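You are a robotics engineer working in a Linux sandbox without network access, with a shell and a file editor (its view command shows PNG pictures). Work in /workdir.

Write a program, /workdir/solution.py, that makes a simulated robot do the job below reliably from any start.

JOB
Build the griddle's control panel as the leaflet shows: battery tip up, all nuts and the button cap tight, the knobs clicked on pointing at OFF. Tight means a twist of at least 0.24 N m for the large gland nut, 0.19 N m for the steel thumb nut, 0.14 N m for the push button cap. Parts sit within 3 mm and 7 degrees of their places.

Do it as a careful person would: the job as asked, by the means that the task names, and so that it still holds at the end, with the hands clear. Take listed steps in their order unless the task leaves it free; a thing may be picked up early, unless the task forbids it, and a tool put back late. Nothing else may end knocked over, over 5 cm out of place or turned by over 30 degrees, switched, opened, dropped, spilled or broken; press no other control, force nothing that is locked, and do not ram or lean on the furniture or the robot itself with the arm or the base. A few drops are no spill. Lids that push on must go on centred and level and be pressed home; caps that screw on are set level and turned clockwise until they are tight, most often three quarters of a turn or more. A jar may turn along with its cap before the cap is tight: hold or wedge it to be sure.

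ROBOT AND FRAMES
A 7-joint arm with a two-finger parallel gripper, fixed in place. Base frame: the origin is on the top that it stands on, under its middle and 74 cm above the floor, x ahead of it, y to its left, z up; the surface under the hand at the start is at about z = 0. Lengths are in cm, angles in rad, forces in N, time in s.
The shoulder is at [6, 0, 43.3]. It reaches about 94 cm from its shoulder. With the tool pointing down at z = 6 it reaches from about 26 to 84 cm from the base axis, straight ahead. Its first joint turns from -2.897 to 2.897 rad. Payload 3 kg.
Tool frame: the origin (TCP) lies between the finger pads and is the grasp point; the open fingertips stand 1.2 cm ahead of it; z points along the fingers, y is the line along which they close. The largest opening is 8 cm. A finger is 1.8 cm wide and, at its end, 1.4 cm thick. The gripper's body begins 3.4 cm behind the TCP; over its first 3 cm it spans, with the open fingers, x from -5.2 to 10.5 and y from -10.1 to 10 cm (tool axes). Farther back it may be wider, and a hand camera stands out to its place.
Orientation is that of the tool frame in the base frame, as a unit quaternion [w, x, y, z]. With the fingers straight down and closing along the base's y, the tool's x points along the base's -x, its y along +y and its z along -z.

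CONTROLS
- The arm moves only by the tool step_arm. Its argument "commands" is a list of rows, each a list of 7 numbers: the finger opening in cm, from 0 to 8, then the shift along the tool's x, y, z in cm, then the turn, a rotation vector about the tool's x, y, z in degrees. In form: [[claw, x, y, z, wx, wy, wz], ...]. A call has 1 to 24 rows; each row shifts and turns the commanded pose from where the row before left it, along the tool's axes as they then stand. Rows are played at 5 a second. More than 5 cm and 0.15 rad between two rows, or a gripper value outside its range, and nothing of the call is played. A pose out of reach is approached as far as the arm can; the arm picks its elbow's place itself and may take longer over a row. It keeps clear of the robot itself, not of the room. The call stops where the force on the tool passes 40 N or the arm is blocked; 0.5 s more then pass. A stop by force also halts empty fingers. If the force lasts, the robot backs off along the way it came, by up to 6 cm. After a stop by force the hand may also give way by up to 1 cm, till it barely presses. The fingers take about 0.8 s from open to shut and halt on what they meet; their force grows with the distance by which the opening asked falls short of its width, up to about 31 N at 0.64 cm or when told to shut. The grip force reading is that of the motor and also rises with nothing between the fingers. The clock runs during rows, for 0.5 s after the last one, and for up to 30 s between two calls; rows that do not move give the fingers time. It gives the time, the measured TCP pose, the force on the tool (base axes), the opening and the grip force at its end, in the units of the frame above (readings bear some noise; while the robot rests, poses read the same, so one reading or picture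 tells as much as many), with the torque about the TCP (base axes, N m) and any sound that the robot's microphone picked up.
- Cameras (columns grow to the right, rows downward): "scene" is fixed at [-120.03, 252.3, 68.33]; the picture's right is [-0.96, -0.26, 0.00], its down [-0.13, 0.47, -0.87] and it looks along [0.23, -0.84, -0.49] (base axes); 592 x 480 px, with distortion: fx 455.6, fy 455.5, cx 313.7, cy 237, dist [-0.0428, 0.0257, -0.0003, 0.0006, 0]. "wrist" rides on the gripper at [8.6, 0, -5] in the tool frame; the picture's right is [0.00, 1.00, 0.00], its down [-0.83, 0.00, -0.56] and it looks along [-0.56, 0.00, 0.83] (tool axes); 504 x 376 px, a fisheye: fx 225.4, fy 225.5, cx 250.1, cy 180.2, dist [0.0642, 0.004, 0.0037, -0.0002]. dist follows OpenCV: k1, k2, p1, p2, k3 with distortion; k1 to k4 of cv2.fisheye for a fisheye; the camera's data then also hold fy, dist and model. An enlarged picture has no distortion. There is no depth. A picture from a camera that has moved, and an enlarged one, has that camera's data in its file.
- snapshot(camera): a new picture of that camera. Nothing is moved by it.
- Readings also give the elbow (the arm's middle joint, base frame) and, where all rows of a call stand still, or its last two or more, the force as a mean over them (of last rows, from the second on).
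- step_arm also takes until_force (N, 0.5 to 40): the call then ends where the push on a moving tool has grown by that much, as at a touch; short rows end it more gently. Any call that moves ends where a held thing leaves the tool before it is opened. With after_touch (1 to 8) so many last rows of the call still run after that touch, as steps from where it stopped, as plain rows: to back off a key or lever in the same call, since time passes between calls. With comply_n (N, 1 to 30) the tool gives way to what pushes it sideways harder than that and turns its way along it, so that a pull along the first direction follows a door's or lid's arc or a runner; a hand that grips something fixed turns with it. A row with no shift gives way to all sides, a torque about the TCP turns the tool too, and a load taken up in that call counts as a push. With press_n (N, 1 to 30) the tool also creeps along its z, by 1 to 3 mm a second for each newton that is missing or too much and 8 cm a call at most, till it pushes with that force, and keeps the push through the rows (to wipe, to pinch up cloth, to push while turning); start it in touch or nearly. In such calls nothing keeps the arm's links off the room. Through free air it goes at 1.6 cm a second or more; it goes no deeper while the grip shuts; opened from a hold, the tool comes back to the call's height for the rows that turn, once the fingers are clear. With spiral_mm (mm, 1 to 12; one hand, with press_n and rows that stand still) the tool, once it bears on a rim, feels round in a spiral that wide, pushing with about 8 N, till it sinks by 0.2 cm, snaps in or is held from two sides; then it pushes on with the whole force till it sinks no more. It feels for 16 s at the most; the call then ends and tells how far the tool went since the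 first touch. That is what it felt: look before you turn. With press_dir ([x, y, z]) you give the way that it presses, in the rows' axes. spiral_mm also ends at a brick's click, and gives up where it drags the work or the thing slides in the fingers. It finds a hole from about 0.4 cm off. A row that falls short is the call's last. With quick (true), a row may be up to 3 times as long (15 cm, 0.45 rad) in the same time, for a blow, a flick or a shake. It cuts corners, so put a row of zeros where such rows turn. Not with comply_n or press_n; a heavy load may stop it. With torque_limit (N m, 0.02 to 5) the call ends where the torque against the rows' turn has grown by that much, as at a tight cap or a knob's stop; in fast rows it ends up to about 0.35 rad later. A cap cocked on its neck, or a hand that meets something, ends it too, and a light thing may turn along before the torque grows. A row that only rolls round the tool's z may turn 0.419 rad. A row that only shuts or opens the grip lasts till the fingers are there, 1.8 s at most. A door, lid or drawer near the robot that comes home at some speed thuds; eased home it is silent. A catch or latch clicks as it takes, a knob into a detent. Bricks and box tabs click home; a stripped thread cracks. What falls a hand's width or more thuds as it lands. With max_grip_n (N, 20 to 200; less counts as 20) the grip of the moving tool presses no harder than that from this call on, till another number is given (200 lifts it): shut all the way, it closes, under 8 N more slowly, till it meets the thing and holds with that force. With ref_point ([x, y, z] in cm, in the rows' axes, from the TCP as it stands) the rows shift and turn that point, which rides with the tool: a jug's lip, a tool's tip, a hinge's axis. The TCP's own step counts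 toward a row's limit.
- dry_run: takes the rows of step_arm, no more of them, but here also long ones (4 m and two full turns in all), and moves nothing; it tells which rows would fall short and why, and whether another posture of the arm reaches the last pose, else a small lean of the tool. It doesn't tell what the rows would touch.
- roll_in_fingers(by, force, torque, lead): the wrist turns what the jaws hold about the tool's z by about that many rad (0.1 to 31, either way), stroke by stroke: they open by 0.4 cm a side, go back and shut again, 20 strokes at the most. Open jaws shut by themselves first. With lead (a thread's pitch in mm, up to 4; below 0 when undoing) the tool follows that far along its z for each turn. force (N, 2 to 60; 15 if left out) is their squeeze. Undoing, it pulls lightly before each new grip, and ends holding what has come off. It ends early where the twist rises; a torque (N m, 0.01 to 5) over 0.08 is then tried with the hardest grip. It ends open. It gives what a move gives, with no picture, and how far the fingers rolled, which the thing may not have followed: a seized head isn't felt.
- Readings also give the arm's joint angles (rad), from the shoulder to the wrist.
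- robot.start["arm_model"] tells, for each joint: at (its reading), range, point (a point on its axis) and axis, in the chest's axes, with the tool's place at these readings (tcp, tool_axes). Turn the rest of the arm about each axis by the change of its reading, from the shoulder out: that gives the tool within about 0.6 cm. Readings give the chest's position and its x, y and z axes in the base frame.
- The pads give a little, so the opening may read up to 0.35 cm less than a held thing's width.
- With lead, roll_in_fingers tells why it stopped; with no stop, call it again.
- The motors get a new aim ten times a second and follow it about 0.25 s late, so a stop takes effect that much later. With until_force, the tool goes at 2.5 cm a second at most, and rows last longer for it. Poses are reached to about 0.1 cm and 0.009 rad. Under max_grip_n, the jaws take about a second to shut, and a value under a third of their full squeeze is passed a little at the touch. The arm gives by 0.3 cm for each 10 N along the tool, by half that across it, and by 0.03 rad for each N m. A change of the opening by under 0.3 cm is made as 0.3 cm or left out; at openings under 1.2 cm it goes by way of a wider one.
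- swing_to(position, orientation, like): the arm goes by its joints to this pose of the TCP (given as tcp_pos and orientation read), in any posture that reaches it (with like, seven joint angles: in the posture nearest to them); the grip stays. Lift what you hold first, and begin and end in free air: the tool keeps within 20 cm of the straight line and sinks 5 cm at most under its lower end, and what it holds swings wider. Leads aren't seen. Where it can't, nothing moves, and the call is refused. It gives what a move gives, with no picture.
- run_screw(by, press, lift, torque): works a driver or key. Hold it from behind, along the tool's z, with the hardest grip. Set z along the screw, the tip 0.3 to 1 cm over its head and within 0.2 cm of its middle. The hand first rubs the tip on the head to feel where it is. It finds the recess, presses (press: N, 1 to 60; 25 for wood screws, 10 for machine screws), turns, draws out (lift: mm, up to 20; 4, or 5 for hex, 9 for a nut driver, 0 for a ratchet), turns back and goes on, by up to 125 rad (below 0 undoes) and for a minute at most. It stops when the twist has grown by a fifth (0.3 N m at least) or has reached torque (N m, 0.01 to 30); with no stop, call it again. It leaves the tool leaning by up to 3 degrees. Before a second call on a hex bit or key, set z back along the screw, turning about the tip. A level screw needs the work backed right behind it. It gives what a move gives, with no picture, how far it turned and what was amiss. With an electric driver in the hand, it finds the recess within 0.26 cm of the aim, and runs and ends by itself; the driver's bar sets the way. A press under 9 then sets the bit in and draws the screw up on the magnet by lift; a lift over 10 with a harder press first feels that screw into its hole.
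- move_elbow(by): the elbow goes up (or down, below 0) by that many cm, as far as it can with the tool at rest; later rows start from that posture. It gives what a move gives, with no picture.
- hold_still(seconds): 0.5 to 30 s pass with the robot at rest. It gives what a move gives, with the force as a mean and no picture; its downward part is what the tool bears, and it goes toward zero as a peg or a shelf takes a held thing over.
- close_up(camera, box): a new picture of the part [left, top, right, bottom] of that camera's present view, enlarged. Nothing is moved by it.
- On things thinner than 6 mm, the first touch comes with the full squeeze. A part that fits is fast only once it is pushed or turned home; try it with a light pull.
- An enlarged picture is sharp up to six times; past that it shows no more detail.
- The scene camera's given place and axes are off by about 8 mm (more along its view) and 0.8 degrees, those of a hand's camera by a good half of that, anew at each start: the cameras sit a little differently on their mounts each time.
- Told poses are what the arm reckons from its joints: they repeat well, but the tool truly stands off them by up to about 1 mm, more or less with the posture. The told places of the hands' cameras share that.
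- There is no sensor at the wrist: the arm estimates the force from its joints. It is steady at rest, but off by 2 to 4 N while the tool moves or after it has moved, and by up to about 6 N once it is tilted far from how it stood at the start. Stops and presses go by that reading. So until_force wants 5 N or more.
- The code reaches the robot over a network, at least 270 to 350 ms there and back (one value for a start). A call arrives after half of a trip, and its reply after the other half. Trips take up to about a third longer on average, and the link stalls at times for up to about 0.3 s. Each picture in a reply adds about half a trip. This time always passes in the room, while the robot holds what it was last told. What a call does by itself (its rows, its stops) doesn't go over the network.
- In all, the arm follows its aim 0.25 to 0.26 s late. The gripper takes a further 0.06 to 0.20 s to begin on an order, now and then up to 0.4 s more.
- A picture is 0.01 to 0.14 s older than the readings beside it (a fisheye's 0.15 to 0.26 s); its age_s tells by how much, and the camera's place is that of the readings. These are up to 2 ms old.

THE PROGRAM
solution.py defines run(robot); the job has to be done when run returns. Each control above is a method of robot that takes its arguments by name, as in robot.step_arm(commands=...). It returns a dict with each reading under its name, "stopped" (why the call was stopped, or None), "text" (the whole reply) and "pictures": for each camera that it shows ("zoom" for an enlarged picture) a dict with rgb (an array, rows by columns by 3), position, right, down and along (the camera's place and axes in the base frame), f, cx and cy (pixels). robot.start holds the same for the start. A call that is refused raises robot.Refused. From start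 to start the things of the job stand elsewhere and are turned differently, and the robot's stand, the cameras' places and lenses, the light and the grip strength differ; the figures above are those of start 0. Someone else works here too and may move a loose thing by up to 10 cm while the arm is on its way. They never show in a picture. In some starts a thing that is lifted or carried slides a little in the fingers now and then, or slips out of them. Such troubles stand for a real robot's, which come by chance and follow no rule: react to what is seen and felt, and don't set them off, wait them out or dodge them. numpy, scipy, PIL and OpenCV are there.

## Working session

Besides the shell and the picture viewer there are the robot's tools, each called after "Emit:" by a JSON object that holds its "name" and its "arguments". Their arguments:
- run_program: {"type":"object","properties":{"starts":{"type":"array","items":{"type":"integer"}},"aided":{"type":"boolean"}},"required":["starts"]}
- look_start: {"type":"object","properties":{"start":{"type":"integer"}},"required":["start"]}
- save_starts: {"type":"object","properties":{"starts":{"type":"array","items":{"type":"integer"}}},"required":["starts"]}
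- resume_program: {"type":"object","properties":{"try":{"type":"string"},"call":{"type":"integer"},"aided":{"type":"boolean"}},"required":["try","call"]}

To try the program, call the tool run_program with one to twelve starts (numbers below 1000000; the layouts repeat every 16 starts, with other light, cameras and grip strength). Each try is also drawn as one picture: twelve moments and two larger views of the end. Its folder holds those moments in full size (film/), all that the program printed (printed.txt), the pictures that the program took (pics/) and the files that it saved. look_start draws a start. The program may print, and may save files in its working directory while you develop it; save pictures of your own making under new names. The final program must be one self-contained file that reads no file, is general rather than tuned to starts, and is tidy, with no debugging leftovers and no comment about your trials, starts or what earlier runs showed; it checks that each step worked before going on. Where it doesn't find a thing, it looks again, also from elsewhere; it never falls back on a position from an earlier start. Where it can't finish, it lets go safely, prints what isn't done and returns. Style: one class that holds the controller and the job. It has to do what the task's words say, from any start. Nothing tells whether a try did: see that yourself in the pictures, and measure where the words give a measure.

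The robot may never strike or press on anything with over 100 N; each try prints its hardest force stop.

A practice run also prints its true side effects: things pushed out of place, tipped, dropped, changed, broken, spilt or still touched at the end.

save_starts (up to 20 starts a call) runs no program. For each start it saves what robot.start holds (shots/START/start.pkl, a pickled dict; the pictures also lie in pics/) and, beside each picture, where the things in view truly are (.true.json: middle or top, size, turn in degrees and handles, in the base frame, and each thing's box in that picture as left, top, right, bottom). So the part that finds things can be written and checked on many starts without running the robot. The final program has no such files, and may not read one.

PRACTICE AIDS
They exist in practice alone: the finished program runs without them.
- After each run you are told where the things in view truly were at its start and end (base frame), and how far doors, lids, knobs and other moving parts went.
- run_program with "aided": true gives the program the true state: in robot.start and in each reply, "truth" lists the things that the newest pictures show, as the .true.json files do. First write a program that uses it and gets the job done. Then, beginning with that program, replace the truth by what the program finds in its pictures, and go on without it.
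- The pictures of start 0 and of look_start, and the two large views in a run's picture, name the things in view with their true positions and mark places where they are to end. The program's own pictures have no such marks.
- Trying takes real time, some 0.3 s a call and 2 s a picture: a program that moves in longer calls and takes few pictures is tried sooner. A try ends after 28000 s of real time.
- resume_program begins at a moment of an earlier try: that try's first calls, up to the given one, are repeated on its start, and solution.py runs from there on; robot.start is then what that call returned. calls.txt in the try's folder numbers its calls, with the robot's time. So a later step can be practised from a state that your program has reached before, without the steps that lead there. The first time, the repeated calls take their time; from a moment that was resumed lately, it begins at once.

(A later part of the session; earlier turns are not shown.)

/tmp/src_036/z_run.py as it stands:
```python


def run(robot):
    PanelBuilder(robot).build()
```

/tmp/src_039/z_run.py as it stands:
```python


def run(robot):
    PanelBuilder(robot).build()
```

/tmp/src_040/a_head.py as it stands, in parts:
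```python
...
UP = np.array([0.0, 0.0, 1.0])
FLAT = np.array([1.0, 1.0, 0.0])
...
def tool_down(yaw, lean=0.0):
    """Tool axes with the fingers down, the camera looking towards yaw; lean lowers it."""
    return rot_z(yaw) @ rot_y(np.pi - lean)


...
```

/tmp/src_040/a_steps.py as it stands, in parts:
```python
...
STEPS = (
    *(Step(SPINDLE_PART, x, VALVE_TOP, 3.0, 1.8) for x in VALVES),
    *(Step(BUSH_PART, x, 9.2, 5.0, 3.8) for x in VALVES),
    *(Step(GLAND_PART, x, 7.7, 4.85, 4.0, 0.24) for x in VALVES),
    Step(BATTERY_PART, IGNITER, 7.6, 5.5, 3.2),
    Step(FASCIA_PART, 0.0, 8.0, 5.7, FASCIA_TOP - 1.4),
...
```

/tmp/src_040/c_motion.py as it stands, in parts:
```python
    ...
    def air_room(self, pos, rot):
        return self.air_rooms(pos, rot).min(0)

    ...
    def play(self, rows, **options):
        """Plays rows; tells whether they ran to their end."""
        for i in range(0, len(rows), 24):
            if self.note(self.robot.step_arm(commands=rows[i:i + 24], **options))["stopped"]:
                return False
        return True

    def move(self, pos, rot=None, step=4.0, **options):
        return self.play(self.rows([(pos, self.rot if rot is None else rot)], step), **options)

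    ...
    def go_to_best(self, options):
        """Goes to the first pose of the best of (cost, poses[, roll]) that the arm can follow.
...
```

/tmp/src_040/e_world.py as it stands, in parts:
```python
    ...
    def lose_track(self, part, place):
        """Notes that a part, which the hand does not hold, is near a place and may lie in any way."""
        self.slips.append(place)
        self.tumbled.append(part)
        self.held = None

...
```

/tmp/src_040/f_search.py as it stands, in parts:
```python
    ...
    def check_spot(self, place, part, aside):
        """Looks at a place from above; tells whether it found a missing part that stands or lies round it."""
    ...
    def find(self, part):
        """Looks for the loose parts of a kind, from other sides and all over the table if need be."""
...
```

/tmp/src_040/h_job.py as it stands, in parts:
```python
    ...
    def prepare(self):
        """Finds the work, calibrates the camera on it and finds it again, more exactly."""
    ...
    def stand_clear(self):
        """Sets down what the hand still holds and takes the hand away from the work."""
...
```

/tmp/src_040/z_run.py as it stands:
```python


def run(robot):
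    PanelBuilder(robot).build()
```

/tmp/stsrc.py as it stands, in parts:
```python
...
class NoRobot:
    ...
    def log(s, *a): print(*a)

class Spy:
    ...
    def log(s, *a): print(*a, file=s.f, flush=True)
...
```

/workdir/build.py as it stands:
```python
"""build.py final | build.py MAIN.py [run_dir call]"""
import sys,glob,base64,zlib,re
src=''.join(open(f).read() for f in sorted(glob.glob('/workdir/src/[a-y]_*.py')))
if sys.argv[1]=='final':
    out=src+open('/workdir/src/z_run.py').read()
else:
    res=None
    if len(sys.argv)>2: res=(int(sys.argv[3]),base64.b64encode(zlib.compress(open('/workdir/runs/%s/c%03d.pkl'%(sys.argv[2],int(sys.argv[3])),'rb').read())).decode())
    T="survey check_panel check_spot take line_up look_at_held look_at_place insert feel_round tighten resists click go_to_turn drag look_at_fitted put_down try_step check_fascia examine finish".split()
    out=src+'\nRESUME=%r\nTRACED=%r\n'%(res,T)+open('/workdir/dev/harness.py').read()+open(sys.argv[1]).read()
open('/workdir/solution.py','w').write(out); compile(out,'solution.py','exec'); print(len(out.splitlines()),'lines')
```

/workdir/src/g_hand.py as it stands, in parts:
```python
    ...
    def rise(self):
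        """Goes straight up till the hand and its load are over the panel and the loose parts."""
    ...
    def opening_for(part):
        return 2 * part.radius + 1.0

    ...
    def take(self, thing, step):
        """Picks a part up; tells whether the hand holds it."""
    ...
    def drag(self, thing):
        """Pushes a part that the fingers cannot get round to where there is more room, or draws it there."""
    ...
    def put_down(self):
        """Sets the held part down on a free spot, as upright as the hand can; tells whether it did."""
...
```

```bash
cd /workdir; sed -n 1,214p src/g_hand.py
```

```text
    # ------------------------------------------------------------------ taking a part

    def lower(self, pos, rot=None, step=0.3, force=7.0):
        """Moves slowly to a pose; tells whether it got there without a touch."""
        return self.move(pos, rot, step, until_force=force)

    def rise(self):
        """Goes straight up till the hand and its load are over the panel and the loose parts."""
        for _ in range(4):
            heights = np.arange(0.0, 20.0, 0.5)
            rooms = self.air_rooms(self.pos + heights[:, None] * UP, self.rot)[:2].min(0)
            need = heights[np.argmax(rooms > 0.5)]
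            if need == 0.0 or self.move(self.pos + need * UP, step=2.5):
                return

    @staticmethod
    def opening_for(part):
        return 2 * part.radius + 1.0

    def approach(self, pos, rot):
        """The poses from free air to just over a pose, and down; empty fingers go in along themselves."""
        over, way = pos + 1.7 * UP, -rot[:, 2] if self.held is None else UP
        back = over + way * max(CLUTTER_TOP + 2.4 - over[2], 2.0) / way[2]
        while back[2] < 25.0 and self.air_room(back, rot) < 0.5:
            back = back + way
        return [(back, rot), (over, rot), (pos, rot)]

    def missed_at(self, pos, rot):
        """Whether the hand has lately had no luck at much the same pose."""
        return any(np.linalg.norm(pos - place) < 0.8 and np.linalg.norm(rot - axes) < 0.25
                   for place, axes in self.misses[-6:])

    def clear_approaches(self, ends, width, solids):
        """Those of (cost, position, axes) that the hand can get to, as (cost, poses)."""
        pos, rots = (np.array([end[k] for end in ends]) for k in (1, 2))
        for (cost, *end), room in zip(ends, self.hand_room(pos, rots, width, solids)):
            if room < 0.05 or self.missed_at(*end):
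                continue
            poses = self.approach(*end)
            path = np.linspace(poses[1][0], poses[0][0], 5)
            room = min(room, self.hand_room(path, end[1], width, solids).min())
            if self.held is not None:
                room = min(room, self.clearance(path, end[1], self.load_points(), solids).min())
            if room > 0.05:
                yield cost + 4.0 * max(0.6 - room, 0.0), poses

    @staticmethod
    def upright_holds(thing):
        """Tool poses round a standing part, as (cost, position, axes), in groups from the plainest on."""
        part = thing.part
        count = 2 if part is FASCIA_PART else 16 if part is KNOB_PART else 24
        turns = np.linspace(0, 2 * np.pi, count, endpoint=False)
        for leans, shifts in FASCIA_GRASPS if part is FASCIA_PART else GRASPS:
            ends = []
            for (rank, grip), lean, shift, turn in product(enumerate(part.grips), leans, shifts, turns):
                yaw = heading(thing.rot[:, 0]) + turn
                rot = tool_down(yaw, lean)
                pos = thing.pos + rot_z(yaw) @ (shift, 0, 0) - 0.6 * rot[:, 2] * FLAT
                pos = pos + (grip - 1.2 + 1.2 * np.cos(lean) + 0.9 * abs(np.sin(lean))) * UP
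                on_corners = abs(np.sin(4 * turn)) if part is KNOB_PART else 0.0
                ends.append((0.7 * rank + 0.3 * abs(shift) + 1.5 * on_corners, pos, rot))
            yield ends

    def odd_holds(self, thing, closings, solids):
        """Tool poses round a part that close along given lines; the less upright they end, the dearer."""
        part, axis, ends = thing.part, thing.rot[:, 2], []
        for closing, lean in product(closings, np.arange(-0.9, 0.61, 0.15)):
            down, endways = unit(closing[2] * closing - UP), abs(axis @ closing) > 0.7
            level = np.c_[np.cross(closing, down), closing, down]
            rot, long = level @ rot_y(-lean), 3.2 if part in SLENDER and not endways else 1.0
            middle = thing.pos + (part.height / 2 if endways else part.waist) * axis
            offsets = grid((0.7, 0.0, 0.0), 0.35) + np.arange(0.0, 1.55, 0.125)[:, None, None] * -UP
            offsets = offsets.reshape(-1, 3)
            costs, offsets = np.abs(offsets).sum(1) + 2.0 * abs(closing[2]), offsets * (long, 1, 1) @ level.T
            band = np.arange(-0.45 * long, 0.46 * long, 0.15)[:, None] * (down if endways else axis)
            band = (band - endways * min(0.35 * part.radius, 0.3) * down - offsets[:, None]) @ rot
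            bites = np.sum((np.abs(band[..., 0]) < 0.85) & (np.abs(band[..., 2] - 0.25) < 0.88), axis=1)
            costs, offsets = (costs + 0.15 * np.maximum(7 - bites, 0))[bites > 2], offsets[bites > 2]
            width = self.span(self.in_hand(thing, middle, rot)) + 0.7
            costs[self.hand_room(middle + offsets, rot, width, solids) < 0.12] = np.inf
            if np.isfinite(costs.min()):
                pos = middle + offsets[costs.argmin()]
                release = self.best_release(self.in_hand(thing, pos, rot))[0]
                ends.append((6.0 * release + costs.min(), pos, rot))
        return ends

    def holds(self, thing, solids):
        """Groups of tool poses round a part with the opening that they need, from the plainest on."""
        part, axis = thing.part, thing.rot[:, 2]
        for ends in self.upright_holds(thing) if self.stands(thing) else ():
            yield ends, self.opening_for(part)
        if part is not FASCIA_PART:
            level = unit(np.cross(axis, UP) + (1e-6, 0, 0))
            across = turned_by(np.arange(24)[:, None] * np.pi / 12 * axis) @ level
            for low, high in ((0.0, 0.1), (0.1, 0.4)):
                closings = [way for way in across if low <= abs(way[2]) < high]
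                yield self.odd_holds(thing, closings, solids), 2 * part.radius + 0.7
            if abs(axis[2]) < 0.4:
                yield self.odd_holds(thing, (axis, -axis), solids), min(part.height + 0.7, 8.0)

    def grasps(self, thing, step):
        """Ways to take a part, as (cost, poses), in groups with the opening that they need.

        The fingers must not shut on a tray's wall as well. The long fascia is best taken in a
        posture that leads straight on to its place.
        """
        part, solids = thing.part, self.obstacles(but=thing)
        screens = [solid for solid in solids if solid.centre[2] + solid.half[2] > 3.0]
        walls = [solid for solid in solids if np.isfinite(solid.wall)]
        for ends, width in self.holds(thing, solids):
            ways = []
            for cost, poses in self.clear_approaches(ends, width, solids) if ends else ():
                eye, held = self.view_at(*poses[0]).pos, self.in_hand(thing, *poses[-1])
                if self.hand_room(*poses[-1], self.span(held), walls) < 0.05:
                    continue
                cost += 3.0 * self.is_hidden(eye, thing.pos + part.height * thing.rot[:, 2], screens)
                if part in KEYED and self.stands(thing):
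                    cost += self.placing_cost(step, held)
                if np.isfinite(cost):
                    ways.append((cost, poses))
            if part is FASCIA_PART:
                yield [(cost + more, poses + poses[:1] + onward) for cost, poses in ways
                       for more, onward in self.placings(step, self.in_hand(thing, *poses[-1]))], width
            yield ways, width

    @staticmethod
    def span(held):
        """How wide a part is between the fingers."""
        return held.part.height if abs(held.rot[1, 2]) > 0.7 else 2 * held.part.radius

    @staticmethod
    def in_hand(thing, pos, rot):
        """A thing's pose in the axes of a tool pose."""
        return Loose(thing.part, (thing.pos - pos) @ rot, rot.T @ thing.rot)

    def look_closely(self, thing):
        """Finds a loose part exactly; gives None if it is not there any more."""
        part = thing.part
        if part is FASCIA_PART:
            view = self.zoom(thing.pos + 1.4 * UP, 10.0)
            seen = self.locate(view, FASCIA, thing.pos, thing.rot, (0.8, 0.8, 0), (1, 1, 0, 0, 0, 0.03))
        else:
            view = self.zoom(middle_of(thing), max(3.5, 0.6 * part.height))
            reach, slack = ((0.8, 0.8, 0), STANDING) if self.stands(thing) else (NUDGE[:3], NUDGE)
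            seen = self.locate(view, part.shape, thing.pos, thing.rot, reach, slack)
        self.forget(thing)
        least = 0.6 * part.least_score if self.stands(thing) else 0.2
        if seen.score < least or self.stands(thing) and self.lacks_holes(part, [view], seen):
            self.slips.append(thing.pos)
            return None
        self.loose.append(self.as_loose(view, part, seen) if self.stands(thing) else thing)
        return self.loose[-1]

    def take(self, thing, step):
        """Picks a part up; tells whether the hand holds it."""
        part = thing.part
        for ways, width in self.grasps(thing, step):
            poses = self.go_to_best(ways)
            if poses:
                break
        else:
            if not (part in SLENDER and self.stands(thing)):
                self.drag(thing)
            return False
        seen = self.look_closely(thing)
        if seen is None or np.linalg.norm(seen.pos - thing.pos) > 0.4:
            return False
        back, over, pos = (pos + seen.pos - thing.pos for pos, _ in poses[:3])
        rot = (seen.rot @ thing.rot.T if part is FASCIA_PART else LEVEL) @ poses[0][1]
        self.claw = width
        reached = self.lower(over, rot, 0.5) and self.lower(pos, rot)
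        if reached:
            self.set_claw(0.0)
        held = self.in_hand(seen, self.pos, self.rot)
        if reached and self.grips(self.span(held), 0.1 if self.stands(seen) else 0.3):
            self.forget(seen)
            self.held, back = held, back + (part.grips[-1] - 1.5) * UP
        else:
            self.misses.append((pos, rot))
            self.set_claw(width)
            if reached or part in self.tumbled:
                self.forget(seen)
                self.lose_track(part, seen.pos)
        self.play(self.rows([(over, rot)] * int(self.pos[2] < over[2]) + [(back, rot)], 2.0))
        self.rise()
        return self.held is not None

    def grips(self, span, leeway=0.3):
        """Whether the shut fingers hold a thing of that span, and nothing with it."""
        return -0.6 < self.width - span < leeway

    def ways_out(self, thing, solids):
        """Shifts along the floor that give the hand more room round a part, as (cost, shift)."""
        part, axis = thing.part, thing.rot[:, 2]
        if part is FASCIA_PART:
            yaw, girth, ample = heading(thing.rot[:, 0]), 0.0, 1.0
            shifts, lowest = grid((1.5, 6.0, 0), 0.25) * (2, 1, 0) @ rot_z(yaw).T, 0.6
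            core = thing.pos * FLAT + box_points((-15.15, -2.8, 0.8), (15.15, 2.8, 1.4), 0.7) @ rot_z(yaw).T
            hands = [(thing.pos * FLAT + rot_z(yaw) @ (x, 0.0, 1.8), tool_down(yaw + turn))
                     for turn, x in product((0.0, np.pi), (-3.0, 0.0, 3.0))]
        else:
            shifts, girth, ample = grid((8.0, 8.0, 0), 1.0) @ self.panel.rot.T, part.radius, 0.5
            lowest = (thing.pos + self.skin(part) @ thing.rot.T)[:, 2].min()
            core = thing.pos + np.linspace(0.3, part.height - 0.3, 7)[:, None] * axis
            hands = [(thing.pos + part.waist * axis + 0.7 * UP, tool_down(heading(axis) + turn))
                     for turn in np.arange(0, 2 * np.pi, np.pi / (3 if abs(axis[2]) > 0.9 else 1))]
        walls = [solid for solid in solids if solid.centre[2] + solid.half[2] > lowest + 0.5]
        room = np.max([self.hand_room(pos + shifts, rot, self.opening_for(part), walls)
                       for pos, rot in hands], axis=0)
        gaps = np.array([self.clearance(share * shifts, LEVEL, core, walls) - girth
                         for share in np.linspace(0.2, 1.0, 6)])
        lengths = np.linalg.norm(shifts, axis=1)
        worth = np.minimum(room, ample) + np.minimum(gaps[-1], 0.6) + 3.0 * np.minimum(gaps.min(0), ample / 2)
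```

```bash
cd /workdir; cat dev/harness.py; cat dev/one.py; cat dev/drags.py | head -40
```

```text
import pickle, base64, time as _time, zlib
np.set_printoptions(precision=2, suppress=True, linewidth=220)
PARTS = {p.name: p for p in (*TRAY_PARTS[0], *TRAY_PARTS[1], FASCIA_PART)}
SHAPE_NAMES = {id(v): k for k, v in list(globals().items()) if isinstance(v, Shape)}

class NoRobot:
    n = 0
    def log(s, *a): print(*a)

class Spy:
    def __init__(s, robot, n=0):
        s.r, s.start, s.Refused, s.n = robot, robot.start, robot.Refused, n
        s.f = open('log.txt', 'w'); s.truth = []; s.pics = []; s.t = 0
    def log(s, *a): print(*a, file=s.f, flush=True)
    def __getattr__(s, name):
        def call(**k):
            d = ' '.join('%s=%s' % (a[:5], b if not isinstance(b, float) else round(b, 2)) for a, b in k.items() if a not in ('commands', 'press_dir', 'like', 'orientation', 'camera', 'position', 'box'))
            if 'commands' in k:
                c = np.array(k['commands']); m = c[:, 1:].sum(0); d += ' %dr c%.1f [%.2f %.2f %.2f %.0fd]' % (len(c), c[-1, 0], *m[:3], m[5])
            try: o = getattr(s.r, name)(**k)
            except s.Refused as e:
                s.log('   REFUSED', name, d, str(e)[:120]); raise
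            s.n += 1; s.t = o.get('time', s.t); s.last = o
            if name == 'swing_to' and not o['stopped']: s.log('  #%d swing %.1f %.1f %.1f' % (s.n, *o['tcp_pos']), np.round(o['joint angles'], 1).tolist(), o.get('heard') or '')
            elif name not in ('snapshot', 'close_up', 'dry_run'):
                extra = {a: str(b)[:150] for a, b in o.items() if a not in KNOWN and not a.startswith('joints allow') and not a.startswith('stopped in') and a not in ('mean force', 'stops so far')}
                s.log('  #%d t%.0f %s %s > %.2f %.2f %.2f F %.0f %.0f %.1f Tz %.2f w%.2f' % (s.n, s.t, name[:4], d.strip(), *o['tcp_pos'], *o['contact_force'], o['wrist_torque'][2], o['width']), ('STOP ' + str(o['stopped'])[8:60]) if o['stopped'] else '', extra or '')
            elif name == 'dry_run' and o.get('would fall short'): s.log('  #%d short' % s.n, str(o['would fall short'])[:150])
            if 'truth' in o and o.get('pictures'): s.truth = o['truth']
            return o
        return call
KNOWN = {'stopped', 'text', 'time', 'tcp_pos', 'orientation', 'contact_force', 'wrist_torque', 'width', 'grasp_force', 'joint angles', 'elbow', 'chest position', 'chest axes', 'pictures', 'truth'}

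class Dev(PanelBuilder):
    depth = 0
    def log(s, *a): s.robot.log(*a)
    def view_from(s, picture):
        v = super().view_from(picture); v.fields['n'] = s.robot.n
        if s.robot.n and not isinstance(s.robot, NoRobot):
            p = dict(picture); p['rgb'] = cv2.imencode('.png', p['rgb'])[1]
            pickle.dump(dict(pic=p, pos=s.pos, rot=s.rot, width=s.width, state=s.state(), truth=s.robot.truth), open('v%03d.pkl' % s.robot.n, 'wb'))
        return v
    def state(s):
        d = {k: v for k, v in s.__dict__.items() if k not in ('robot', 'reply', 'lens', 'depth', 'fits', 'dice') and not callable(v)}
        def enc(x):
            if isinstance(x, Loose): return ('L', x.part.name, x.pos, x.rot) if x.part is PARTS[x.part.name] else ('F', x.part.name, x.pos, x.rot, x.part.radius, x.part.height)
            if isinstance(x, Step): return ('S', STEPS.index(x) if x in STEPS else [(t.part.name, t.x) for t in STEPS].index((x.part.name, x.x)))
            if isinstance(x, Part): return ('P', x.name)
            if isinstance(x, Sighting): return ('G', *x)
            if isinstance(x, Solid): return ('W', *x)
            if isinstance(x, list): return [enc(y) for y in x]
            return x
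        d = {k: enc(v) for k, v in d.items()}
        d['lens'] = tuple(s.lens._replace(rgb=None, log=None, fields={}))
        return d
    def restore(s, d):
        def dec(x):
            if isinstance(x, tuple) and x and isinstance(x[0], str):
                if x[0] == 'F': return Loose(PARTS[x[1]]._replace(radius=x[4], height=x[5]), *x[2:4])
                return PARTS[x[1]] if x[0] == 'P' else Loose(PARTS[x[1]], *x[2:]) if x[0] == 'L' else STEPS[x[1]] if x[0] == 'S' else Solid(*x[1:]) if x[0] == 'W' else Sighting(*x[1:])
            if isinstance(x, list): return [dec(y) for y in x]
            return x
        s.slips, s.dice, s.variety, s.panel_top, s.snapped = [], np.random.default_rng(0), 0.0, 8.0, False
        s.misses, s.tumbled, s.joint_error = [], [], np.zeros(7)
        s.__dict__.update({k: dec(v) for k, v in d.items()})
        s.lens = View(*d['lens'])._replace(rgb=np.zeros((376, 504, 3), np.float32))
    def checkpoint(s, tag=''):
        pickle.dump(s.state(), open('c%03d.pkl' % s.robot.n, 'wb')); s.log('CHECKPOINT', s.robot.n, tag)
    def show(s, kind, view, shape, pos, seen):
        name = SHAPE_NAMES.get(id(shape), 'station')
        if not hasattr(s, 'fits'): s.fits = []
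        s.fits.append((view.fields.get('n'), name, tuple(shape), seen.pos, seen.rot, seen.score, s.mount_error.copy()))
        s.log('     %s %s v%s s%.2f %.2f %.2f %.2f d %.2f %.2f %.2f' % (kind, name, view.fields.get('n'), seen.score, *seen.pos, *(seen.pos - pos)), 'yaw %.1f tilt %.1f' % (np.degrees(heading(seen.rot[:, 0])), np.degrees(np.arccos(np.clip(seen.rot[2, 2], -1, 1)))))
    def locate(s, view, shape, pos, rot, *a, **k):
        s.depth += 1; seen = super().locate(view, shape, pos, rot, *a, **k); s.depth -= 1
        if not s.depth: s.show('locate', view, shape, pos, seen)
        return seen
    def fit(s, views, shape, pos, rot, *a, **k):
        seen = super().fit(views, shape, pos, rot, *a, **k)
        if not s.depth: s.show('fit', views[0], shape, pos, seen)
        return seen
    def hunt(s, views, shape, middle, *a, **k):
        s.depth += 1; seen = super().hunt(views, shape, middle, *a, **k); s.depth -= 1
        s.show('hunt', views[0], shape, middle, seen); return seen
    def spot(s, view, part, *a, **k):
        s.depth += 1; found = super().spot(view, part, *a, **k); s.depth -= 1
        for seen in found: s.show('spot', view, part.shape, seen.pos, seen)
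        return found
    def lie_of(s, views, part, middle):
        s.depth += 1; seen = super().lie_of(views, part, middle); s.depth -= 1
        s.log('     LIE', part.name, [v.fields['n'] for v in views], middle.round(2).tolist())
        if seen: s.show('lie', views[0], part.shape, middle - seen.rot[:, 2] * part.height / 2, seen)
        return seen
    def suspects(s, view, part):
        s.depth += 1; found = super().suspects(view, part); s.depth -= 1
        s.log('     SUSPECTS', part.name, view.fields.get('n'), [m.round(1).tolist() for m in found[:4]]); return found
    def calibrate(s):
        s.depth += 1; r = super().calibrate(); s.depth -= 1; s.log('   calibrate', r, s.mount_error.round(3).tolist(), s.joint_error.round(4).tolist()); return r
    def take_stock(s, *a, **k):
        s.depth += 1; super().take_stock(*a, **k); s.depth -= 1
        s.log('   stock:', '; '.join('%s %s' % (t.part.name, t.pos.round(1)) for t in s.loose))

    def do_step(s, step):
        s.checkpoint('before ' + step.part.name); t = s.robot.t; s.tries = 0
        try: return super().do_step(step)
        finally: s.summary = getattr(s, 'summary', '') + ' %s%s:%.0f' % (step.part.name.split()[-1][:3], '(%d)' % s.tries if s.tries > 1 else '', s.robot.t - t)
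    def note(s, reply):
        try: return super().note(reply)
        except Slip:
            s.log('SLIP at', s.pos); print('SLIP', s.robot.n, s.pos); raise

def _traced(name):
    def f(s, *a, **k):
        if name == 'try_step': s.tries += 1
        t0 = _time.process_time(); s.log('>', name, *[(x.part.name, getattr(x, 'x', None) if isinstance(x, Step) else x.pos) if isinstance(x, (Step, Loose)) else x.name if isinstance(x, Part) else '' for x in a])
        r = getattr(PanelBuilder, name)(s, *a, **k)
        s.log('<', name, r if isinstance(r, (bool, np.bool_, float, str, type(None))) else '', 'cpu %.1f' % (_time.process_time() - t0), ('held', s.held.pos, s.held.rot[:, 2]) if s.held else ''); return r
    return f
for _n in TRACED:
    if hasattr(PanelBuilder, _n): setattr(Dev, _n, _traced(_n))

def run(robot):
    spy = Spy(robot, RESUME[0] if RESUME else 0)
    if RESUME:
        a = Dev.__new__(Dev); a.robot = spy; a.restore(pickle.loads(zlib.decompress(base64.b64decode(RESUME[1]))))
        if 'tcp_pos' in robot.start: a.note(robot.start)
    else: a = Dev(spy)
    try: main(a)
    finally:
        pickle.dump(getattr(a, 'fits', []), open('fits.pkl', 'wb')); print(getattr(a, 'summary', ''), '| calls', spy.n, 'time %.0f' % spy.t, 'cpu %.0f' % _time.process_time())

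def main(a):
    take = a.take
    def taken(thing, step):
        a.log('KNOWN', thing.part.name, ((thing.pos - a.panel.pos) @ a.panel.rot).round(1), 't%.0f' % np.degrees(np.arccos(np.clip(thing.rot[2, 2], -1, 1))))
        return take(thing, step)
    a.take = taken
    try: a.do_step(STEPS[len(a.done)])
    except Failure as e: print(e)
import glob,re,sys,numpy as np
np.set_printoptions(precision=1,suppress=True)
for f in sorted(g for p in sys.argv[1:] for g in glob.glob('/workdir/runs/%s*/log.txt'%p)):
    L=open(f).read().splitlines(); out=[]
    for i,l in enumerate(L):
        m=re.match(r"> drag \('([^']+)'",l)
        if not m or m[1]=='fascia': continue
        j=i
        while not L[j].startswith('< drag'): j+=1
        P=[np.array([float(x) for x in re.search(r'> (\S+) (\S+) (\S+) F',k).groups()]) for k in L[i:j] if ' step ' in k]
        loc=[re.search(r' s\S+ (\S+) (\S+) (\S+) d.*yaw (\S+) tilt (\S+)',k) for k in L[i:j] if 'locate' in k]
        if len(P)<3: out.append(m[1][:5]+':none'); continue
        x,y,z,yaw,tilt=map(float,loc[0].groups()); H={'seal bush':1.6,'gland nut':1.8,'thumb nut':1.5,'bezel':1.5,'knob':2.8,'button cap':2.4,'battery':5.05,'valve spindle':7.4}[m[1]]
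        def mid(x,y,z,yaw,tilt): return np.array([x,y])
        nxt=[k for k in L[j:j+120] if k.startswith("> take ('%s'"%m[1])]
        q=np.array([float(v) for v in re.search(r'array\(\[([^\]]*)',nxt[0])[1].split(',')])[:2] if nxt else np.array([np.nan]*2)
        out.append('%s t%.0f %.1f>%.1f'%(m[1][:5],tilt,np.linalg.norm((P[-2]-P[1])[:2]),np.linalg.norm(q-(x,y))))
    if out: print(f.split('/')[-2],'; '.join(out))
```

```bash
cd /workdir; cat > dev/tight.py <<'EOF'

def main(a):
    rng = np.random.default_rng(int(abs(a.pos[0] * 1000 + a.robot.start['joint angles'][0] * 1e5)))
    a.prepare()
    names = ['seal bush', 'thumb nut', 'gland nut', 'bezel', 'button cap']
    out = []
    for name in names:
        step = next(s for s in STEPS if s.part.name == name); part = step.part
        for k in range(4):
            thing = a.find(part)[0]
            if a.take(thing, step): break
        else: continue
        # drop beside the manifold, on the side away from the robot
        for _ in range(30):
            side = np.sign((a.panel.rot[:, 1] @ a.panel.pos))
            spot = a.panel.pos + a.panel.rot @ (rng.uniform(-14, 16) + 3.6, side * rng.uniform(7.0, 8.0), 0)
            pos = spot * FLAT + (8.6 + a.held.pos[2]) * UP
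            opts = [(0.0, [(pos + 2 * UP, tool_down(y, 0.0)), (pos, tool_down(y, 0.0))]) for y in np.arange(8) * 0.785]
            if a.go_to_best([o for o in opts if min(a.air_room(*p) for p in o[1]) > 0.3]): break
        a.move(a.pos - 4.0 * UP, until_force=7.0)
        a.lose_track(part, a.pos); a.claw = a.opening_for(part)
        a.play([[a.claw, 0, 0, 0, 0, 0, 0]] * 3); a.held = None
        a.log('DROP', name); a.rise()
        where = a.pos.copy(); forced = False; tries = 0
        for attempt in range(8):
            a.variety = 0.6 * min(attempt, 4); tries += 1
            known = a.find(part)
            a.check_spot(where * FLAT, part) if False else None
            near = min(known, key=lambda t: np.linalg.norm((t.pos - where)[:2]))
            if np.linalg.norm((near.pos - where)[:2]) > 16:
                a.log('FAR', name); break
            if not forced:
                forced = True; a.log('FORCED DRAG'); a.drag(near); continue
            if a.take(near, step): break
        out.append('%s:%d%s' % (name, tries, '+' if a.held else '-'))
        if a.held: a.put_down()
        a.variety = 0.0
    a.summary = ' '.join(out)
    a.stand_clear()
EOF
grep -n "def find" -A42 src/f_search.py; grep -n "def lose_track" -A10 src/*.py | cut -d- -f3-; grep -n "def check_spot" -A30 src/f_search.py
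```

```text
170:    def find(self, part):
171-        """Looks for the loose parts of a kind, from other sides and all over the table if need be."""
172-        index = int(part in TRAY_PARTS[1])
173-        first = self.slips[-1:] + [thing.pos for thing in self.loose if thing.part is part is FASCIA_PART]
174-        first += [self.trays[index].pos] * (part is not FASCIA_PART)
175-        places = [self.panel.pos + self.panel.rot @ (x, y, 0.0)
176-                  for x, y in product((-44.0, -22.0, 0.0, 22.0, 44.0), (10.0, -14.0))]
177-        places.sort(key=lambda place: np.linalg.norm(place - (first + [self.panel.pos])[0]))
178-        if part is FASCIA_PART:
179-            for place in first + places:
180-                if self.check_fascia(place):
181-                    break
182-        else:
183-            for aside in VIEWPOINTS:
184-                if aside is VIEWPOINTS[0] or any(self.missing(other) > 0 for other in TRAY_PARTS[index]
185-                                                 if other not in self.tumbled):
186-                    self.check_tray(index, aside)
187-            looks = [(first[0], aside) for aside in VIEWPOINTS[:3]]
188-            for place, aside in looks + [(place, VIEWPOINTS[0]) for place in first[1:] + places]:
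189-                for _ in range(self.missing(part)):
190-                    if not self.check_spot(place, part, aside):
191-                        break
192-        self.slips = []
193-        known = [thing for thing in self.loose if thing.part is part]
194-        if not known:
195-            raise Failure(f"no {part.name} was found")
196-        return sorted(known, key=lambda thing: np.linalg.norm(thing.pos - self.panel.pos))
197-
src/e_world.py:78:    def lose_track(self, part, place):
        """Notes that a part, which the hand does not hold, is near a place and may lie in any way."""
        self.slips.append(place)
        self.tumbled.append(part)
        self.held = None

    def fitted(self, part):
        return [step for step in self.done if step.part is part]

    def station(self, x):
        """The shape of what stands on the manifold at x, in a frame of its own."""
159:    def check_spot(self, place, part, aside):
160-        """Looks at a place from above; tells whether it found a missing part that stands or lies round it."""
161-        place = place * FLAT
162-        if not self.go_look(place, 36.0, aside):
163-            return False
164-        view = self.zoom(place, 19.0)
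165-        upright = [seen.pos + part.height / 2 * UP for seen in self.spot(view, part, place, 20.0)
166-                   if self.is_vacant(seen.pos, part)]
167-        return (any(self.examine(part, middle) for middle in upright[:2])
168-                or any(self.examine(part, middle) for middle in self.suspects(view, part)[:3]))
169-
170-    def find(self, part):
171-        """Looks for the loose parts of a kind, from other sides and all over the table if need be."""
172-        index = int(part in TRAY_PARTS[1])
173-        first = self.slips[-1:] + [thing.pos for thing in self.loose if thing.part is part is FASCIA_PART]
174-        first += [self.trays[index].pos] * (part is not FASCIA_PART)
175-        places = [self.panel.pos + self.panel.rot @ (x, y, 0.0)
176-                  for x, y in product((-44.0, -22.0, 0.0, 22.0, 44.0), (10.0, -14.0))]
177-        places.sort(key=lambda place: np.linalg.norm(place - (first + [self.panel.pos])[0]))
178-        if part is FASCIA_PART:
179-            for place in first + places:
180-                if self.check_fascia(place):
181-                    break
182-        else:
183-            for aside in VIEWPOINTS:
184-                if aside is VIEWPOINTS[0] or any(self.missing(other) > 0 for other in TRAY_PARTS[index]
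185-                                                 if other not in self.tumbled):
186-                    self.check_tray(index, aside)
187-            looks = [(first[0], aside) for aside in VIEWPOINTS[:3]]
188-            for place, aside in looks + [(place, VIEWPOINTS[0]) for place in first[1:] + places]:
189-                for _ in range(self.missing(part)):
```

```bash
cd /workdir; sed -i '/if False else None/d' dev/tight.py; python build.py dev/tight.py
```

```text
2218 lines
```

Emit:
{"name": "run_program", "arguments": {"starts": [2,5,8,11]}}

```text
start 2: the program crashed; ended at 225 s after 99 calls; force stops 0; side effects: none; picture: runs/042_start2/film.png
truly, at the start (base frame, cm): gas manifold middle [37.7, 4.9, 4.0], turned -154.0 degrees; black fascia panel middle [50.6, -5.5, 0.7], turned -132.0 degrees; brass valve spindle middle [73.5, 19.8, 4.1], turned -135.0 degrees; white seal bush middle [67.0, 31.7, 1.2], turned -82.0 degrees; chrome bezel middle [22.5, -17.3, 1.2], turned 32.0 degrees; brass valve spindle middle [65.0, 11.3, 4.1], turned -135.0 degrees; white seal bush middle [52.5, 24.0, 1.2], turned -19.0 degrees; red igniter battery middle [70.0, 8.2, 2.5], turned 44.0 degrees; large gland nut middle [59.5, 33.3, 1.3], turned -16.0 degrees; steel thumb nut middle [19.6, -10.0, 1.2], turned -134.0 degrees; burner knob middle [28.5, -23.2, 1.8], turned 44.0 degrees; large gland nut middle [54.7, 19.8, 1.3], turned -55.0 degrees; push button cap middle [11.7, -22.7, 1.6], turned 49.0 degrees; valve part tray middle [63.3, 21.6, 0.8], turned -135.0 degrees
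truly, at the end (base frame, cm): gas manifold middle [37.7, 4.9, 4.0], turned -154.0 degrees; black fascia panel middle [50.6, -5.5, 0.7], turned -132.0 degrees; brass valve spindle middle [73.5, 19.8, 4.1], turned -135.0 degrees; white seal bush middle [67.0, 31.7, 1.2], turned -82.0 degrees; brass valve spindle middle [65.0, 11.3, 4.1], turned -135.0 degrees; white seal bush middle [55.1, 37.8, 0.8], turned 120.0 degrees; red igniter battery middle [70.0, 8.2, 2.5], turned 44.0 degrees; large gland nut middle [59.5, 33.3, 1.3], turned -16.0 degrees; large gland nut middle [54.7, 19.8, 1.3], turned -55.0 degrees; steel thumb nut middle [15.3, -14.5, 1.2], turned -134.0 degrees; push button cap middle [11.7, -22.7, 1.6], turned 49.0 degrees; valve part tray middle [63.3, 21.6, 0.8], turned -135.0 degrees; small cooking plate middle [59.5, 28.9, -13.6], turned -135.0 degrees; camp grill plate tray middle [58.7, 29.7, -14.4], turned -135.0 degrees; camp grill knob middle [56.2, 46.3, -13.7], turned -135.0 degrees; black keeper bar middle [54.6, 25.7, -26.9], turned -135.0 degrees
SLIP 99 [42.78 30.55 12.23]
 | calls 99 time 225 cpu 60
Traceback (most recent call last):
  File "solution.py", line 2178, in run
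    try: main(a)
         ~~~~^^^
  File "solution.py", line 2215, in main
    if a.held: a.put_down()
               ~~~~~~~~~~^^
  File "solution.py", line 2166, in f
    r = getattr(PanelBuilder, name)(s, *a, **k)
  File "solution.py", line 1673, in put_down
    poses = self.go_to_best(list(self.clear_approaches(ends, width, solids)))
  File "solution.py", line 535, in go_to_best
    if self.travel(q) and (len(poses) == 1 or self.can_reach(there_and_back)):
       ~~~~~~~~~~~^^^
  File "solution.py", line 516, in travel
    if all(self.swing(q) for q in way):
       ~~~^^^^^^^^^^^^^^^^^^^^^^^^^^^^
  File "solution.py", line 516, in <genexpr>
    if all(self.swing(q) for q in way):
           ~~~~~~~~~~^^^
  File "solution.py", line 499, in swing
    self.note(self.robot.swing_to(position=place.tolist(), orientation=[w, x, y, z],
    ~~~~~~~~~^^^^^^^^^^^^^^^^^^^^^^^^^^^^^^^^^^^^^^^^^^^^^^^^^^^^^^^^^^^^^^^^^^^^^^^
  File "solution.py", line 2158, in note
    try: return super().note(reply)
                ~~~~~~~~~~~~^^^^^^^
  File "solution.py", line 448, in note
    raise Slip
<run_path>.Slip

start 5: the program ran to its end; ended at 654 s after 294 calls; force stops 0; side effects: none; picture: runs/042_start5/film.png
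truly, at the start (base frame, cm): gas manifold middle [32.4, -2.3, 4.0], turned -137.0 degrees; black fascia panel middle [43.3, -12.5, 0.7], turned -132.0 degrees; brass valve spindle middle [67.1, 12.2, 4.1], turned -135.0 degrees; white seal bush middle [58.8, 24.5, 1.2], turned 147.0 degrees; chrome bezel middle [21.2, -23.3, 1.2], turned -112.0 degrees; brass valve spindle middle [58.6, 3.7, 4.1], turned -135.0 degrees; white seal bush middle [54.2, 20.0, 1.2], turned 96.0 degrees; red igniter battery middle [62.3, 2.6, 2.9], turned 40.0 degrees; large gland nut middle [59.7, 17.6, 1.3], turned 63.0 degrees; burner knob middle [22.8, -30.5, 1.8], turned -135.0 degrees; large gland nut middle [48.5, 13.8, 1.3], turned -82.0 degrees; control panel leaflet middle [52.7, -26.3, 13.3], turned -136.0 degrees; valve part tray middle [56.9, 14.0, 0.8], turned -135.0 degrees
truly, at the end (base frame, cm): gas manifold middle [32.4, -2.3, 4.0], turned -137.0 degrees; black fascia panel middle [43.3, -12.5, 0.7], turned -132.0 degrees; brass valve spindle middle [67.1, 12.2, 4.1], turned -135.0 degrees; white seal bush middle [58.8, 24.5, 1.2], turned 147.0 degrees; chrome bezel middle [42.0, 28.8, 2.6], turned 120.0 degrees; brass valve spindle middle [58.6, 3.7, 4.1], turned -135.0 degrees; white seal bush middle [50.6, 20.2, 1.2], turned 93.0 degrees; chrome bezel middle [7.2, -32.9, 1.2], turned 140.0 degrees; red igniter battery middle [62.3, 2.6, 2.9], turned 40.0 degrees; large gland nut middle [59.7, 17.6, 1.3], turned 63.0 degrees; steel thumb nut middle [13.0, -40.2, 1.2], turned -168.0 degrees; burner knob middle [18.2, -34.5, 1.8], turned -138.0 degrees; large gland nut middle [42.0, 28.7, 0.9], turned -84.0 degrees; steel thumb nut middle [3.7, -24.7, 1.2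], turned -138.0 degrees; burner knob middle [1.6, -36.1, 1.8], turned 60.0 degrees; push button cap middle [8.9, -40.1, 1.6], turned -176.0 degrees
seal bush:2+ thumb nut:2+ gland nut:2+ bezel:2+ button cap:2+ | calls 281 time 654 cpu 135

start 8: the program ran to its end; ended at 625 s after 283 calls; force stops 0; side effects: none; picture: runs/042_start8/film.png
truly, at the start (base frame, cm): gas manifold middle [25.4, 14.5, 4.0], turned -94.0 degrees; black fascia panel middle [38.4, 13.6, 0.7], turned -96.0 degrees; brass valve spindle middle [38.8, 52.0, 4.1], turned -93.0 degrees; white seal bush middle [41.6, 36.8, 1.2], turned 146.0 degrees; chrome bezel middle [26.1, -13.2, 1.2], turned 26.0 degrees; brass valve spindle middle [38.1, 40.0, 4.1], turned -93.0 degrees; white seal bush middle [22.1, 47.3, 1.2], turned 175.0 degrees; chrome bezel middle [29.0, -19.5, 1.2], turned -90.0 degrees; red igniter battery middle [38.4, 46.0, 2.9], turned -93.0 degrees; large gland nut middle [25.6, 54.9, 1.3], turned 86.0 degrees; steel thumb nut middle [20.7, -8.5, 1.2], turned -90.0 degrees; burner knob middle [37.1, -8.1, 1.8], turned -150.0 degrees; large gland nut middle [24.7, 42.6, 1.3], turned 129.0 degrees; steel thumb nut middle [20.7, -14.7, 1.2], turned -90.0 degrees; burner knob middle [39.1, -23.4, 1.8], turned -117.0 degrees; push button cap middle [22.5, -22.8, 1.6], turned 83.0 degrees
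truly, at the end (base frame, cm): gas manifold middle [25.4, 14.5, 4.0], turned -94.0 degrees; black fascia panel middle [38.4, 13.6, 0.7], turned -96.0 degrees; brass valve spindle middle [38.8, 52.0, 4.1], turned -93.0 degrees; white seal bush middle [9.1, 43.4, 0.8], turned -130.0 degrees; chrome bezel middle [34.3, -14.6, 1.2], turned 28.0 degrees; brass valve spindle middle [38.1, 40.0, 4.1], turned -93.0 degrees; white seal bush middle [22.1, 47.3, 1.2], turned 175.0 degrees; chrome bezel middle [8.9, 43.5, 2.4], turned -117.0 degrees; large gland nut middle [25.6, 54.9, 1.3], turned 86.0 degrees; steel thumb nut middle [9.1, 47.4, 0.8], turned -64.0 degrees; burner knob middle [37.1, -8.1, 1.8], turned -150.0 degrees; large gland nut middle [23.7, 40.5, 1.3], turned 110.0 degrees; steel thumb nut middle [20.7, -14.7, 1.2], turned -90.0 degrees; burner knob middle [39.1, -23.4, 1.8], turned -117.0 degrees; push button cap middle [23.7, 40.5, 3.4], turned 30.0 degrees; control panel leaflet middle [55.5, 15.0, 13.3], turned -90.0 degrees
seal bush:2+ thumb nut:2+ gland nut:2+ bezel:3+ button cap:2+ | calls 281 time 624 cpu 133

start 11: the program ran to its end; ended at 643 s after 278 calls; force stops 0; side effects: none; picture: runs/042_start11/film.png
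truly, at the start (base frame, cm): gas manifold middle [25.2, 19.0, 4.0], turned -90.0 degrees; black fascia panel middle [36.9, 19.5, 0.7], turned -88.0 degrees; brass valve spindle middle [38.0, 56.0, 4.1], turned -90.0 degrees; white seal bush middle [38.8, 40.6, 1.2], turned 57.0 degrees; chrome bezel middle [27.5, -5.3, 1.2], turned -102.0 degrees; brass valve spindle middle [38.0, 44.0, 4.1], turned -90.0 degrees; white seal bush middle [26.7, 45.6, 1.2], turned -22.0 degrees; chrome bezel middle [26.7, -14.1, 1.2], turned -70.0 degrees; red igniter battery middle [41.7, 49.5, 2.9], turned -11.0 degrees; large gland nut middle [25.2, 55.0, 1.3], turned 39.0 degrees; steel thumb nut middle [20.7, -3.5, 1.2], turned -90.0 degrees; burner knob middle [37.7, -5.5, 1.8], turned -90.0 degrees; large gland nut middle [20.0, 42.1, 1.3], turned -110.0 degrees; steel thumb nut middle [20.7, -9.7, 1.2], turned -90.0 degrees; burner knob middle [34.5, -11.9, 1.8], turned 69.0 degrees; push button cap middle [20.7, -16.4, 1.6], turned -90.0 degrees
truly, at the end (base frame, cm): gas manifold middle [25.2, 19.0, 4.0], turned -90.0 degrees; black fascia panel middle [36.9, 19.5, 0.7], turned -88.0 degrees; brass valve spindle middle [38.0, 56.0, 4.1], turned -90.0 degrees; white seal bush middle [5.1, 49.9, 0.8], turned -164.0 degrees; chrome bezel middle [8.7, 41.8, 0.8], turned 140.0 degrees; brass valve spindle middle [38.0, 44.0, 4.1], turned -90.0 degrees; white seal bush middle [26.7, 45.6, 1.2], turned -22.0 degrees; chrome bezel middle [26.7, -14.1, 1.2], turned -70.0 degrees; red igniter battery middle [41.7, 49.5, 2.9], turned -11.0 degrees; large gland nut middle [25.2, 55.0, 1.3], turned 39.0 degrees; steel thumb nut middle [5.6, 47.7, 1.1], turned -108.0 degrees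; burner knob middle [37.7, -5.5, 1.8], turned -90.0 degrees; large gland nut middle [8.6, 45.8, 1.6], turned -137.0 degrees; steel thumb nut middle [20.7, -9.7, 1.2], turned -90.0 degrees; burner knob middle [34.5, -11.9, 1.8], turned 69.0 degrees; push button cap middle [8.7, 46.0, 4.1], turned 32.0 degrees
seal bush:2+ thumb nut:2+ gland nut:2+ bezel:2+ button cap:2+ | calls 278 time 643 cpu 129
```

```bash
cd /workdir; python dev/drags.py 042; grep -h -A12 "FORCED DRAG" runs/042_start8/log.txt | cut -c1-150 | grep -v "swing" | head -60
```

```text
042_start11 seal  t0 5.1>0.2; thumb:none; gland t0 2.6>2.2; bezel:none; butto:none
042_start2 seal :none
042_start5 seal :none; thumb t0 2.8>2.8; gland:none; bezel t0 6.7>6.4; butto:none
042_start8 seal  t0 1.7>0.3; thumb:none; gland:none; bezel:none; butto:none
FORCED DRAG
> drag ('seal bush', array([41.71, 36.77,  0.4 ]))
     locate BUSH v78 s0.78 41.78 36.77 0.40 d 0.07 -0.01 0.00 yaw -0.0 tilt 0.0
  #79 t180 step until=7.0 13r c0.0 [-0.01 0.04 6.29 -0d] > 41.62 36.78 4.91 F 1 -0 2.5 Tz 0.22 w0.00  
  #80 t185 step until=6.0 23r c0.0 [-0.13 -0.02 2.23 0d] > 41.86 36.68 3.26 F 1 -1 4.2 Tz 0.02 w0.00 STOP in row 20: the force on the tool changed by 
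  #81 t187 step until=12.0 6r c0.0 [1.52 -0.50 0.01 0d] > 40.20 36.81 3.26 F 1 -0 1.8 Tz 0.12 w0.00  
  #82 t188 step 5r c0.0 [0.01 -0.00 -7.94 0d] > 40.17 36.77 11.18 F -1 1 -1.0 Tz 0.03 w0.00  
< drag None cpu 11.2 
     locate TRAY v84 s0.87 30.12 46.23 -0.00 d -0.03 -0.10 -0.00 yaw -93.1 tilt 0.0
   stock: fascia [38.2 13.5 -0. ]; seal bush [22.  47.3  0.4]; gland nut [24.7 42.5  0.4]; gland nut [25.6 54.9  0.4]; valve spindle [38.1 40.   0.4];
> check_spot  seal bush 
--
FORCED DRAG
> drag ('thumb nut', array([20.74, -8.51,  0.4 ]))
< drag None cpu 6.6 
     locate TRAY v130 s0.88 29.70 -15.24 -0.00 d -0.00 -0.09 -0.00 yaw -89.9 tilt 0.0
   stock: fascia [38.2 13.5 -0. ]; seal bush [22.  47.3  0.4]; gland nut [24.7 42.5  0.4]; gland nut [25.6 54.9  0.4]; valve spindle [38.1 40.   0.4];
> take ('thumb nut', array([20.74, -8.51,  0.4 ])) ('thumb nut', -13.5)
     locate THUMB_NUT v133 s0.69 20.75 -8.54 0.40 d 0.00 -0.03 0.00 yaw 0.0 tilt 0.0
  #134 t310 step until=7.0 16r c3.3 [0.01 0.06 7.51 0d] > 20.69 -8.42 3.71 F 0 -1 2.2 Tz 0.12 w3.31  
  #135 t312 step until=7.0 6r c3.3 [-0.00 0.06 1.68 -0d] > 20.70 -8.47 2.03 F 1 0 2.8 Tz 0.10 w3.31  
  #136 t314 step 1r c0.0 [0.00 0.00 0.00 0d] > 20.69 -8.47 2.05 F 0 0 2.8 Tz 0.09 w2.30  
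--
FORCED DRAG
> drag ('gland nut', array([24.76, 42.73,  0.4 ]))
< drag None cpu 4.5 
     locate TRAY v167 s0.87 30.08 46.30 -0.00 d -0.06 -0.17 -0.00 yaw -93.2 tilt 0.0
   stock: fascia [38.2 13.5 -0. ]; seal bush [22.  47.3  0.4]; thumb nut [ 20.9 -14.8   0.4]; button cap [ 22.5 -22.9   0.4]; bezel [ 26.1 -13.3   0.4
> take ('gland nut', array([24.76, 42.73,  0.4 ])) ('gland nut', 0.0)
     locate GLAND_NUT v170 s0.79 24.76 42.72 0.40 d -0.00 -0.01 0.00 yaw 0.0 tilt 0.0
  #171 t392 step until=7.0 14r c4.4 [0.04 0.04 6.89 0d] > 24.76 42.68 4.37 F 2 1 1.2 Tz 0.04 w4.30  
  #172 t394 step until=7.0 6r c4.4 [0.02 0.03 1.72 -0d] > 24.68 42.66 2.66 F 1 0 3.4 Tz 0.29 w4.30  
  #173 t396 step 1r c0.0 [0.00 0.00 0.00 0d] > 24.68 42.66 2.67 F 1 0 3.3 Tz 0.26 w3.29  
  #174 t398 step 5r c0.0 [0.03 -0.04 -9.63 0d] > 24.68 42.56 12.24 F 1 0 -0.2 Tz 0.02 w3.29  
--
FORCED DRAG
> drag ('bezel', array([ 26.09, -13.22,   0.4 ]))
< drag None cpu 4.8 
     locate TRAY v204 s0.86 29.37 -15.22 -0.00 d -0.36 -0.04 -0.00 yaw -89.9 tilt 0.0
   stock: fascia [38.2 13.5 -0. ]; seal bush [22.  47.3  0.4]; thumb nut [ 20.9 -14.8   0.4]; gland nut [25.6 55.   0.4]; valve spindle [38.2 40.   0.
> take ('bezel', array([ 26.09, -13.22,   0.4 ])) ('bezel', 0.0)
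     locate BEZEL v207 s0.80 26.10 -13.23 0.40 d 0.01 -0.02 0.00 yaw 0.0 tilt 0.0
  #208 t475 step until=7.0 15r c5.3 [0.02 0.03 7.08 0d] > 25.97 -13.10 4.18 F 1 -1 0.8 Tz 0.13 w5.35  
  #209 t477 step until=7.0 6r c5.3 [0.10 0.02 1.76 -0d] > 26.11 -13.15 2.45 F -0 1 2.5 Tz -0.02 w5.35  
  #210 t479 step 1r c0.0 [0.00 0.00 0.00 0d] > 26.09 -13.15 2.44 F 1 1 2.7 Tz 0.04 w0.00  
  #211 t480 step 1r c5.3 [0.00 0.00 0.00 0d] > 26.10 -13.15 2.44 F 1 1 2.8 Tz 0.05 w5.29  
--
FORCED DRAG
> drag ('button cap', array([ 22.49, -22.84,   0.4 ]))
< drag None cpu 3.0 
     locate TRAY v262 s0.85 29.44 -15.23 -0.00 d 0.02 0.06 -0.00 yaw -90.0 tilt 0.0
   stock: fascia [38.2 13.5 -0. ]; seal bush [22.  47.3  0.4]; thumb nut [ 20.9 -14.8   0.4]; gland nut [25.6 55.   0.4]; valve spindle [38.2 40.   0.
> take ('button cap', array([ 22.49, -22.84,   0.4 ])) ('button cap', -7.8)
     locate CAP v266 s0.82 22.47 -22.81 0.40 d -0.02 0.02 0.00 yaw 0.0 tilt 0.0
  #267 t598 step until=7.0 15r c4.2 [-0.05 0.02 7.32 0d] > 22.49 -22.77 3.87 F 1 1 3.9 Tz 0.14 w4.16  
  #268 t600 step until=7.0 6r c4.2 [-0.02 0.06 1.65 -0d] > 22.41 -22.75 2.19 F -0 1 1.6 Tz 0.09 w4.16  
  #269 t601 step 1r c0.0 [0.00 0.00 0.00 0d] > 22.46 -22.73 2.17 F 1 0 1.2 Tz 0.16 w3.06  
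```

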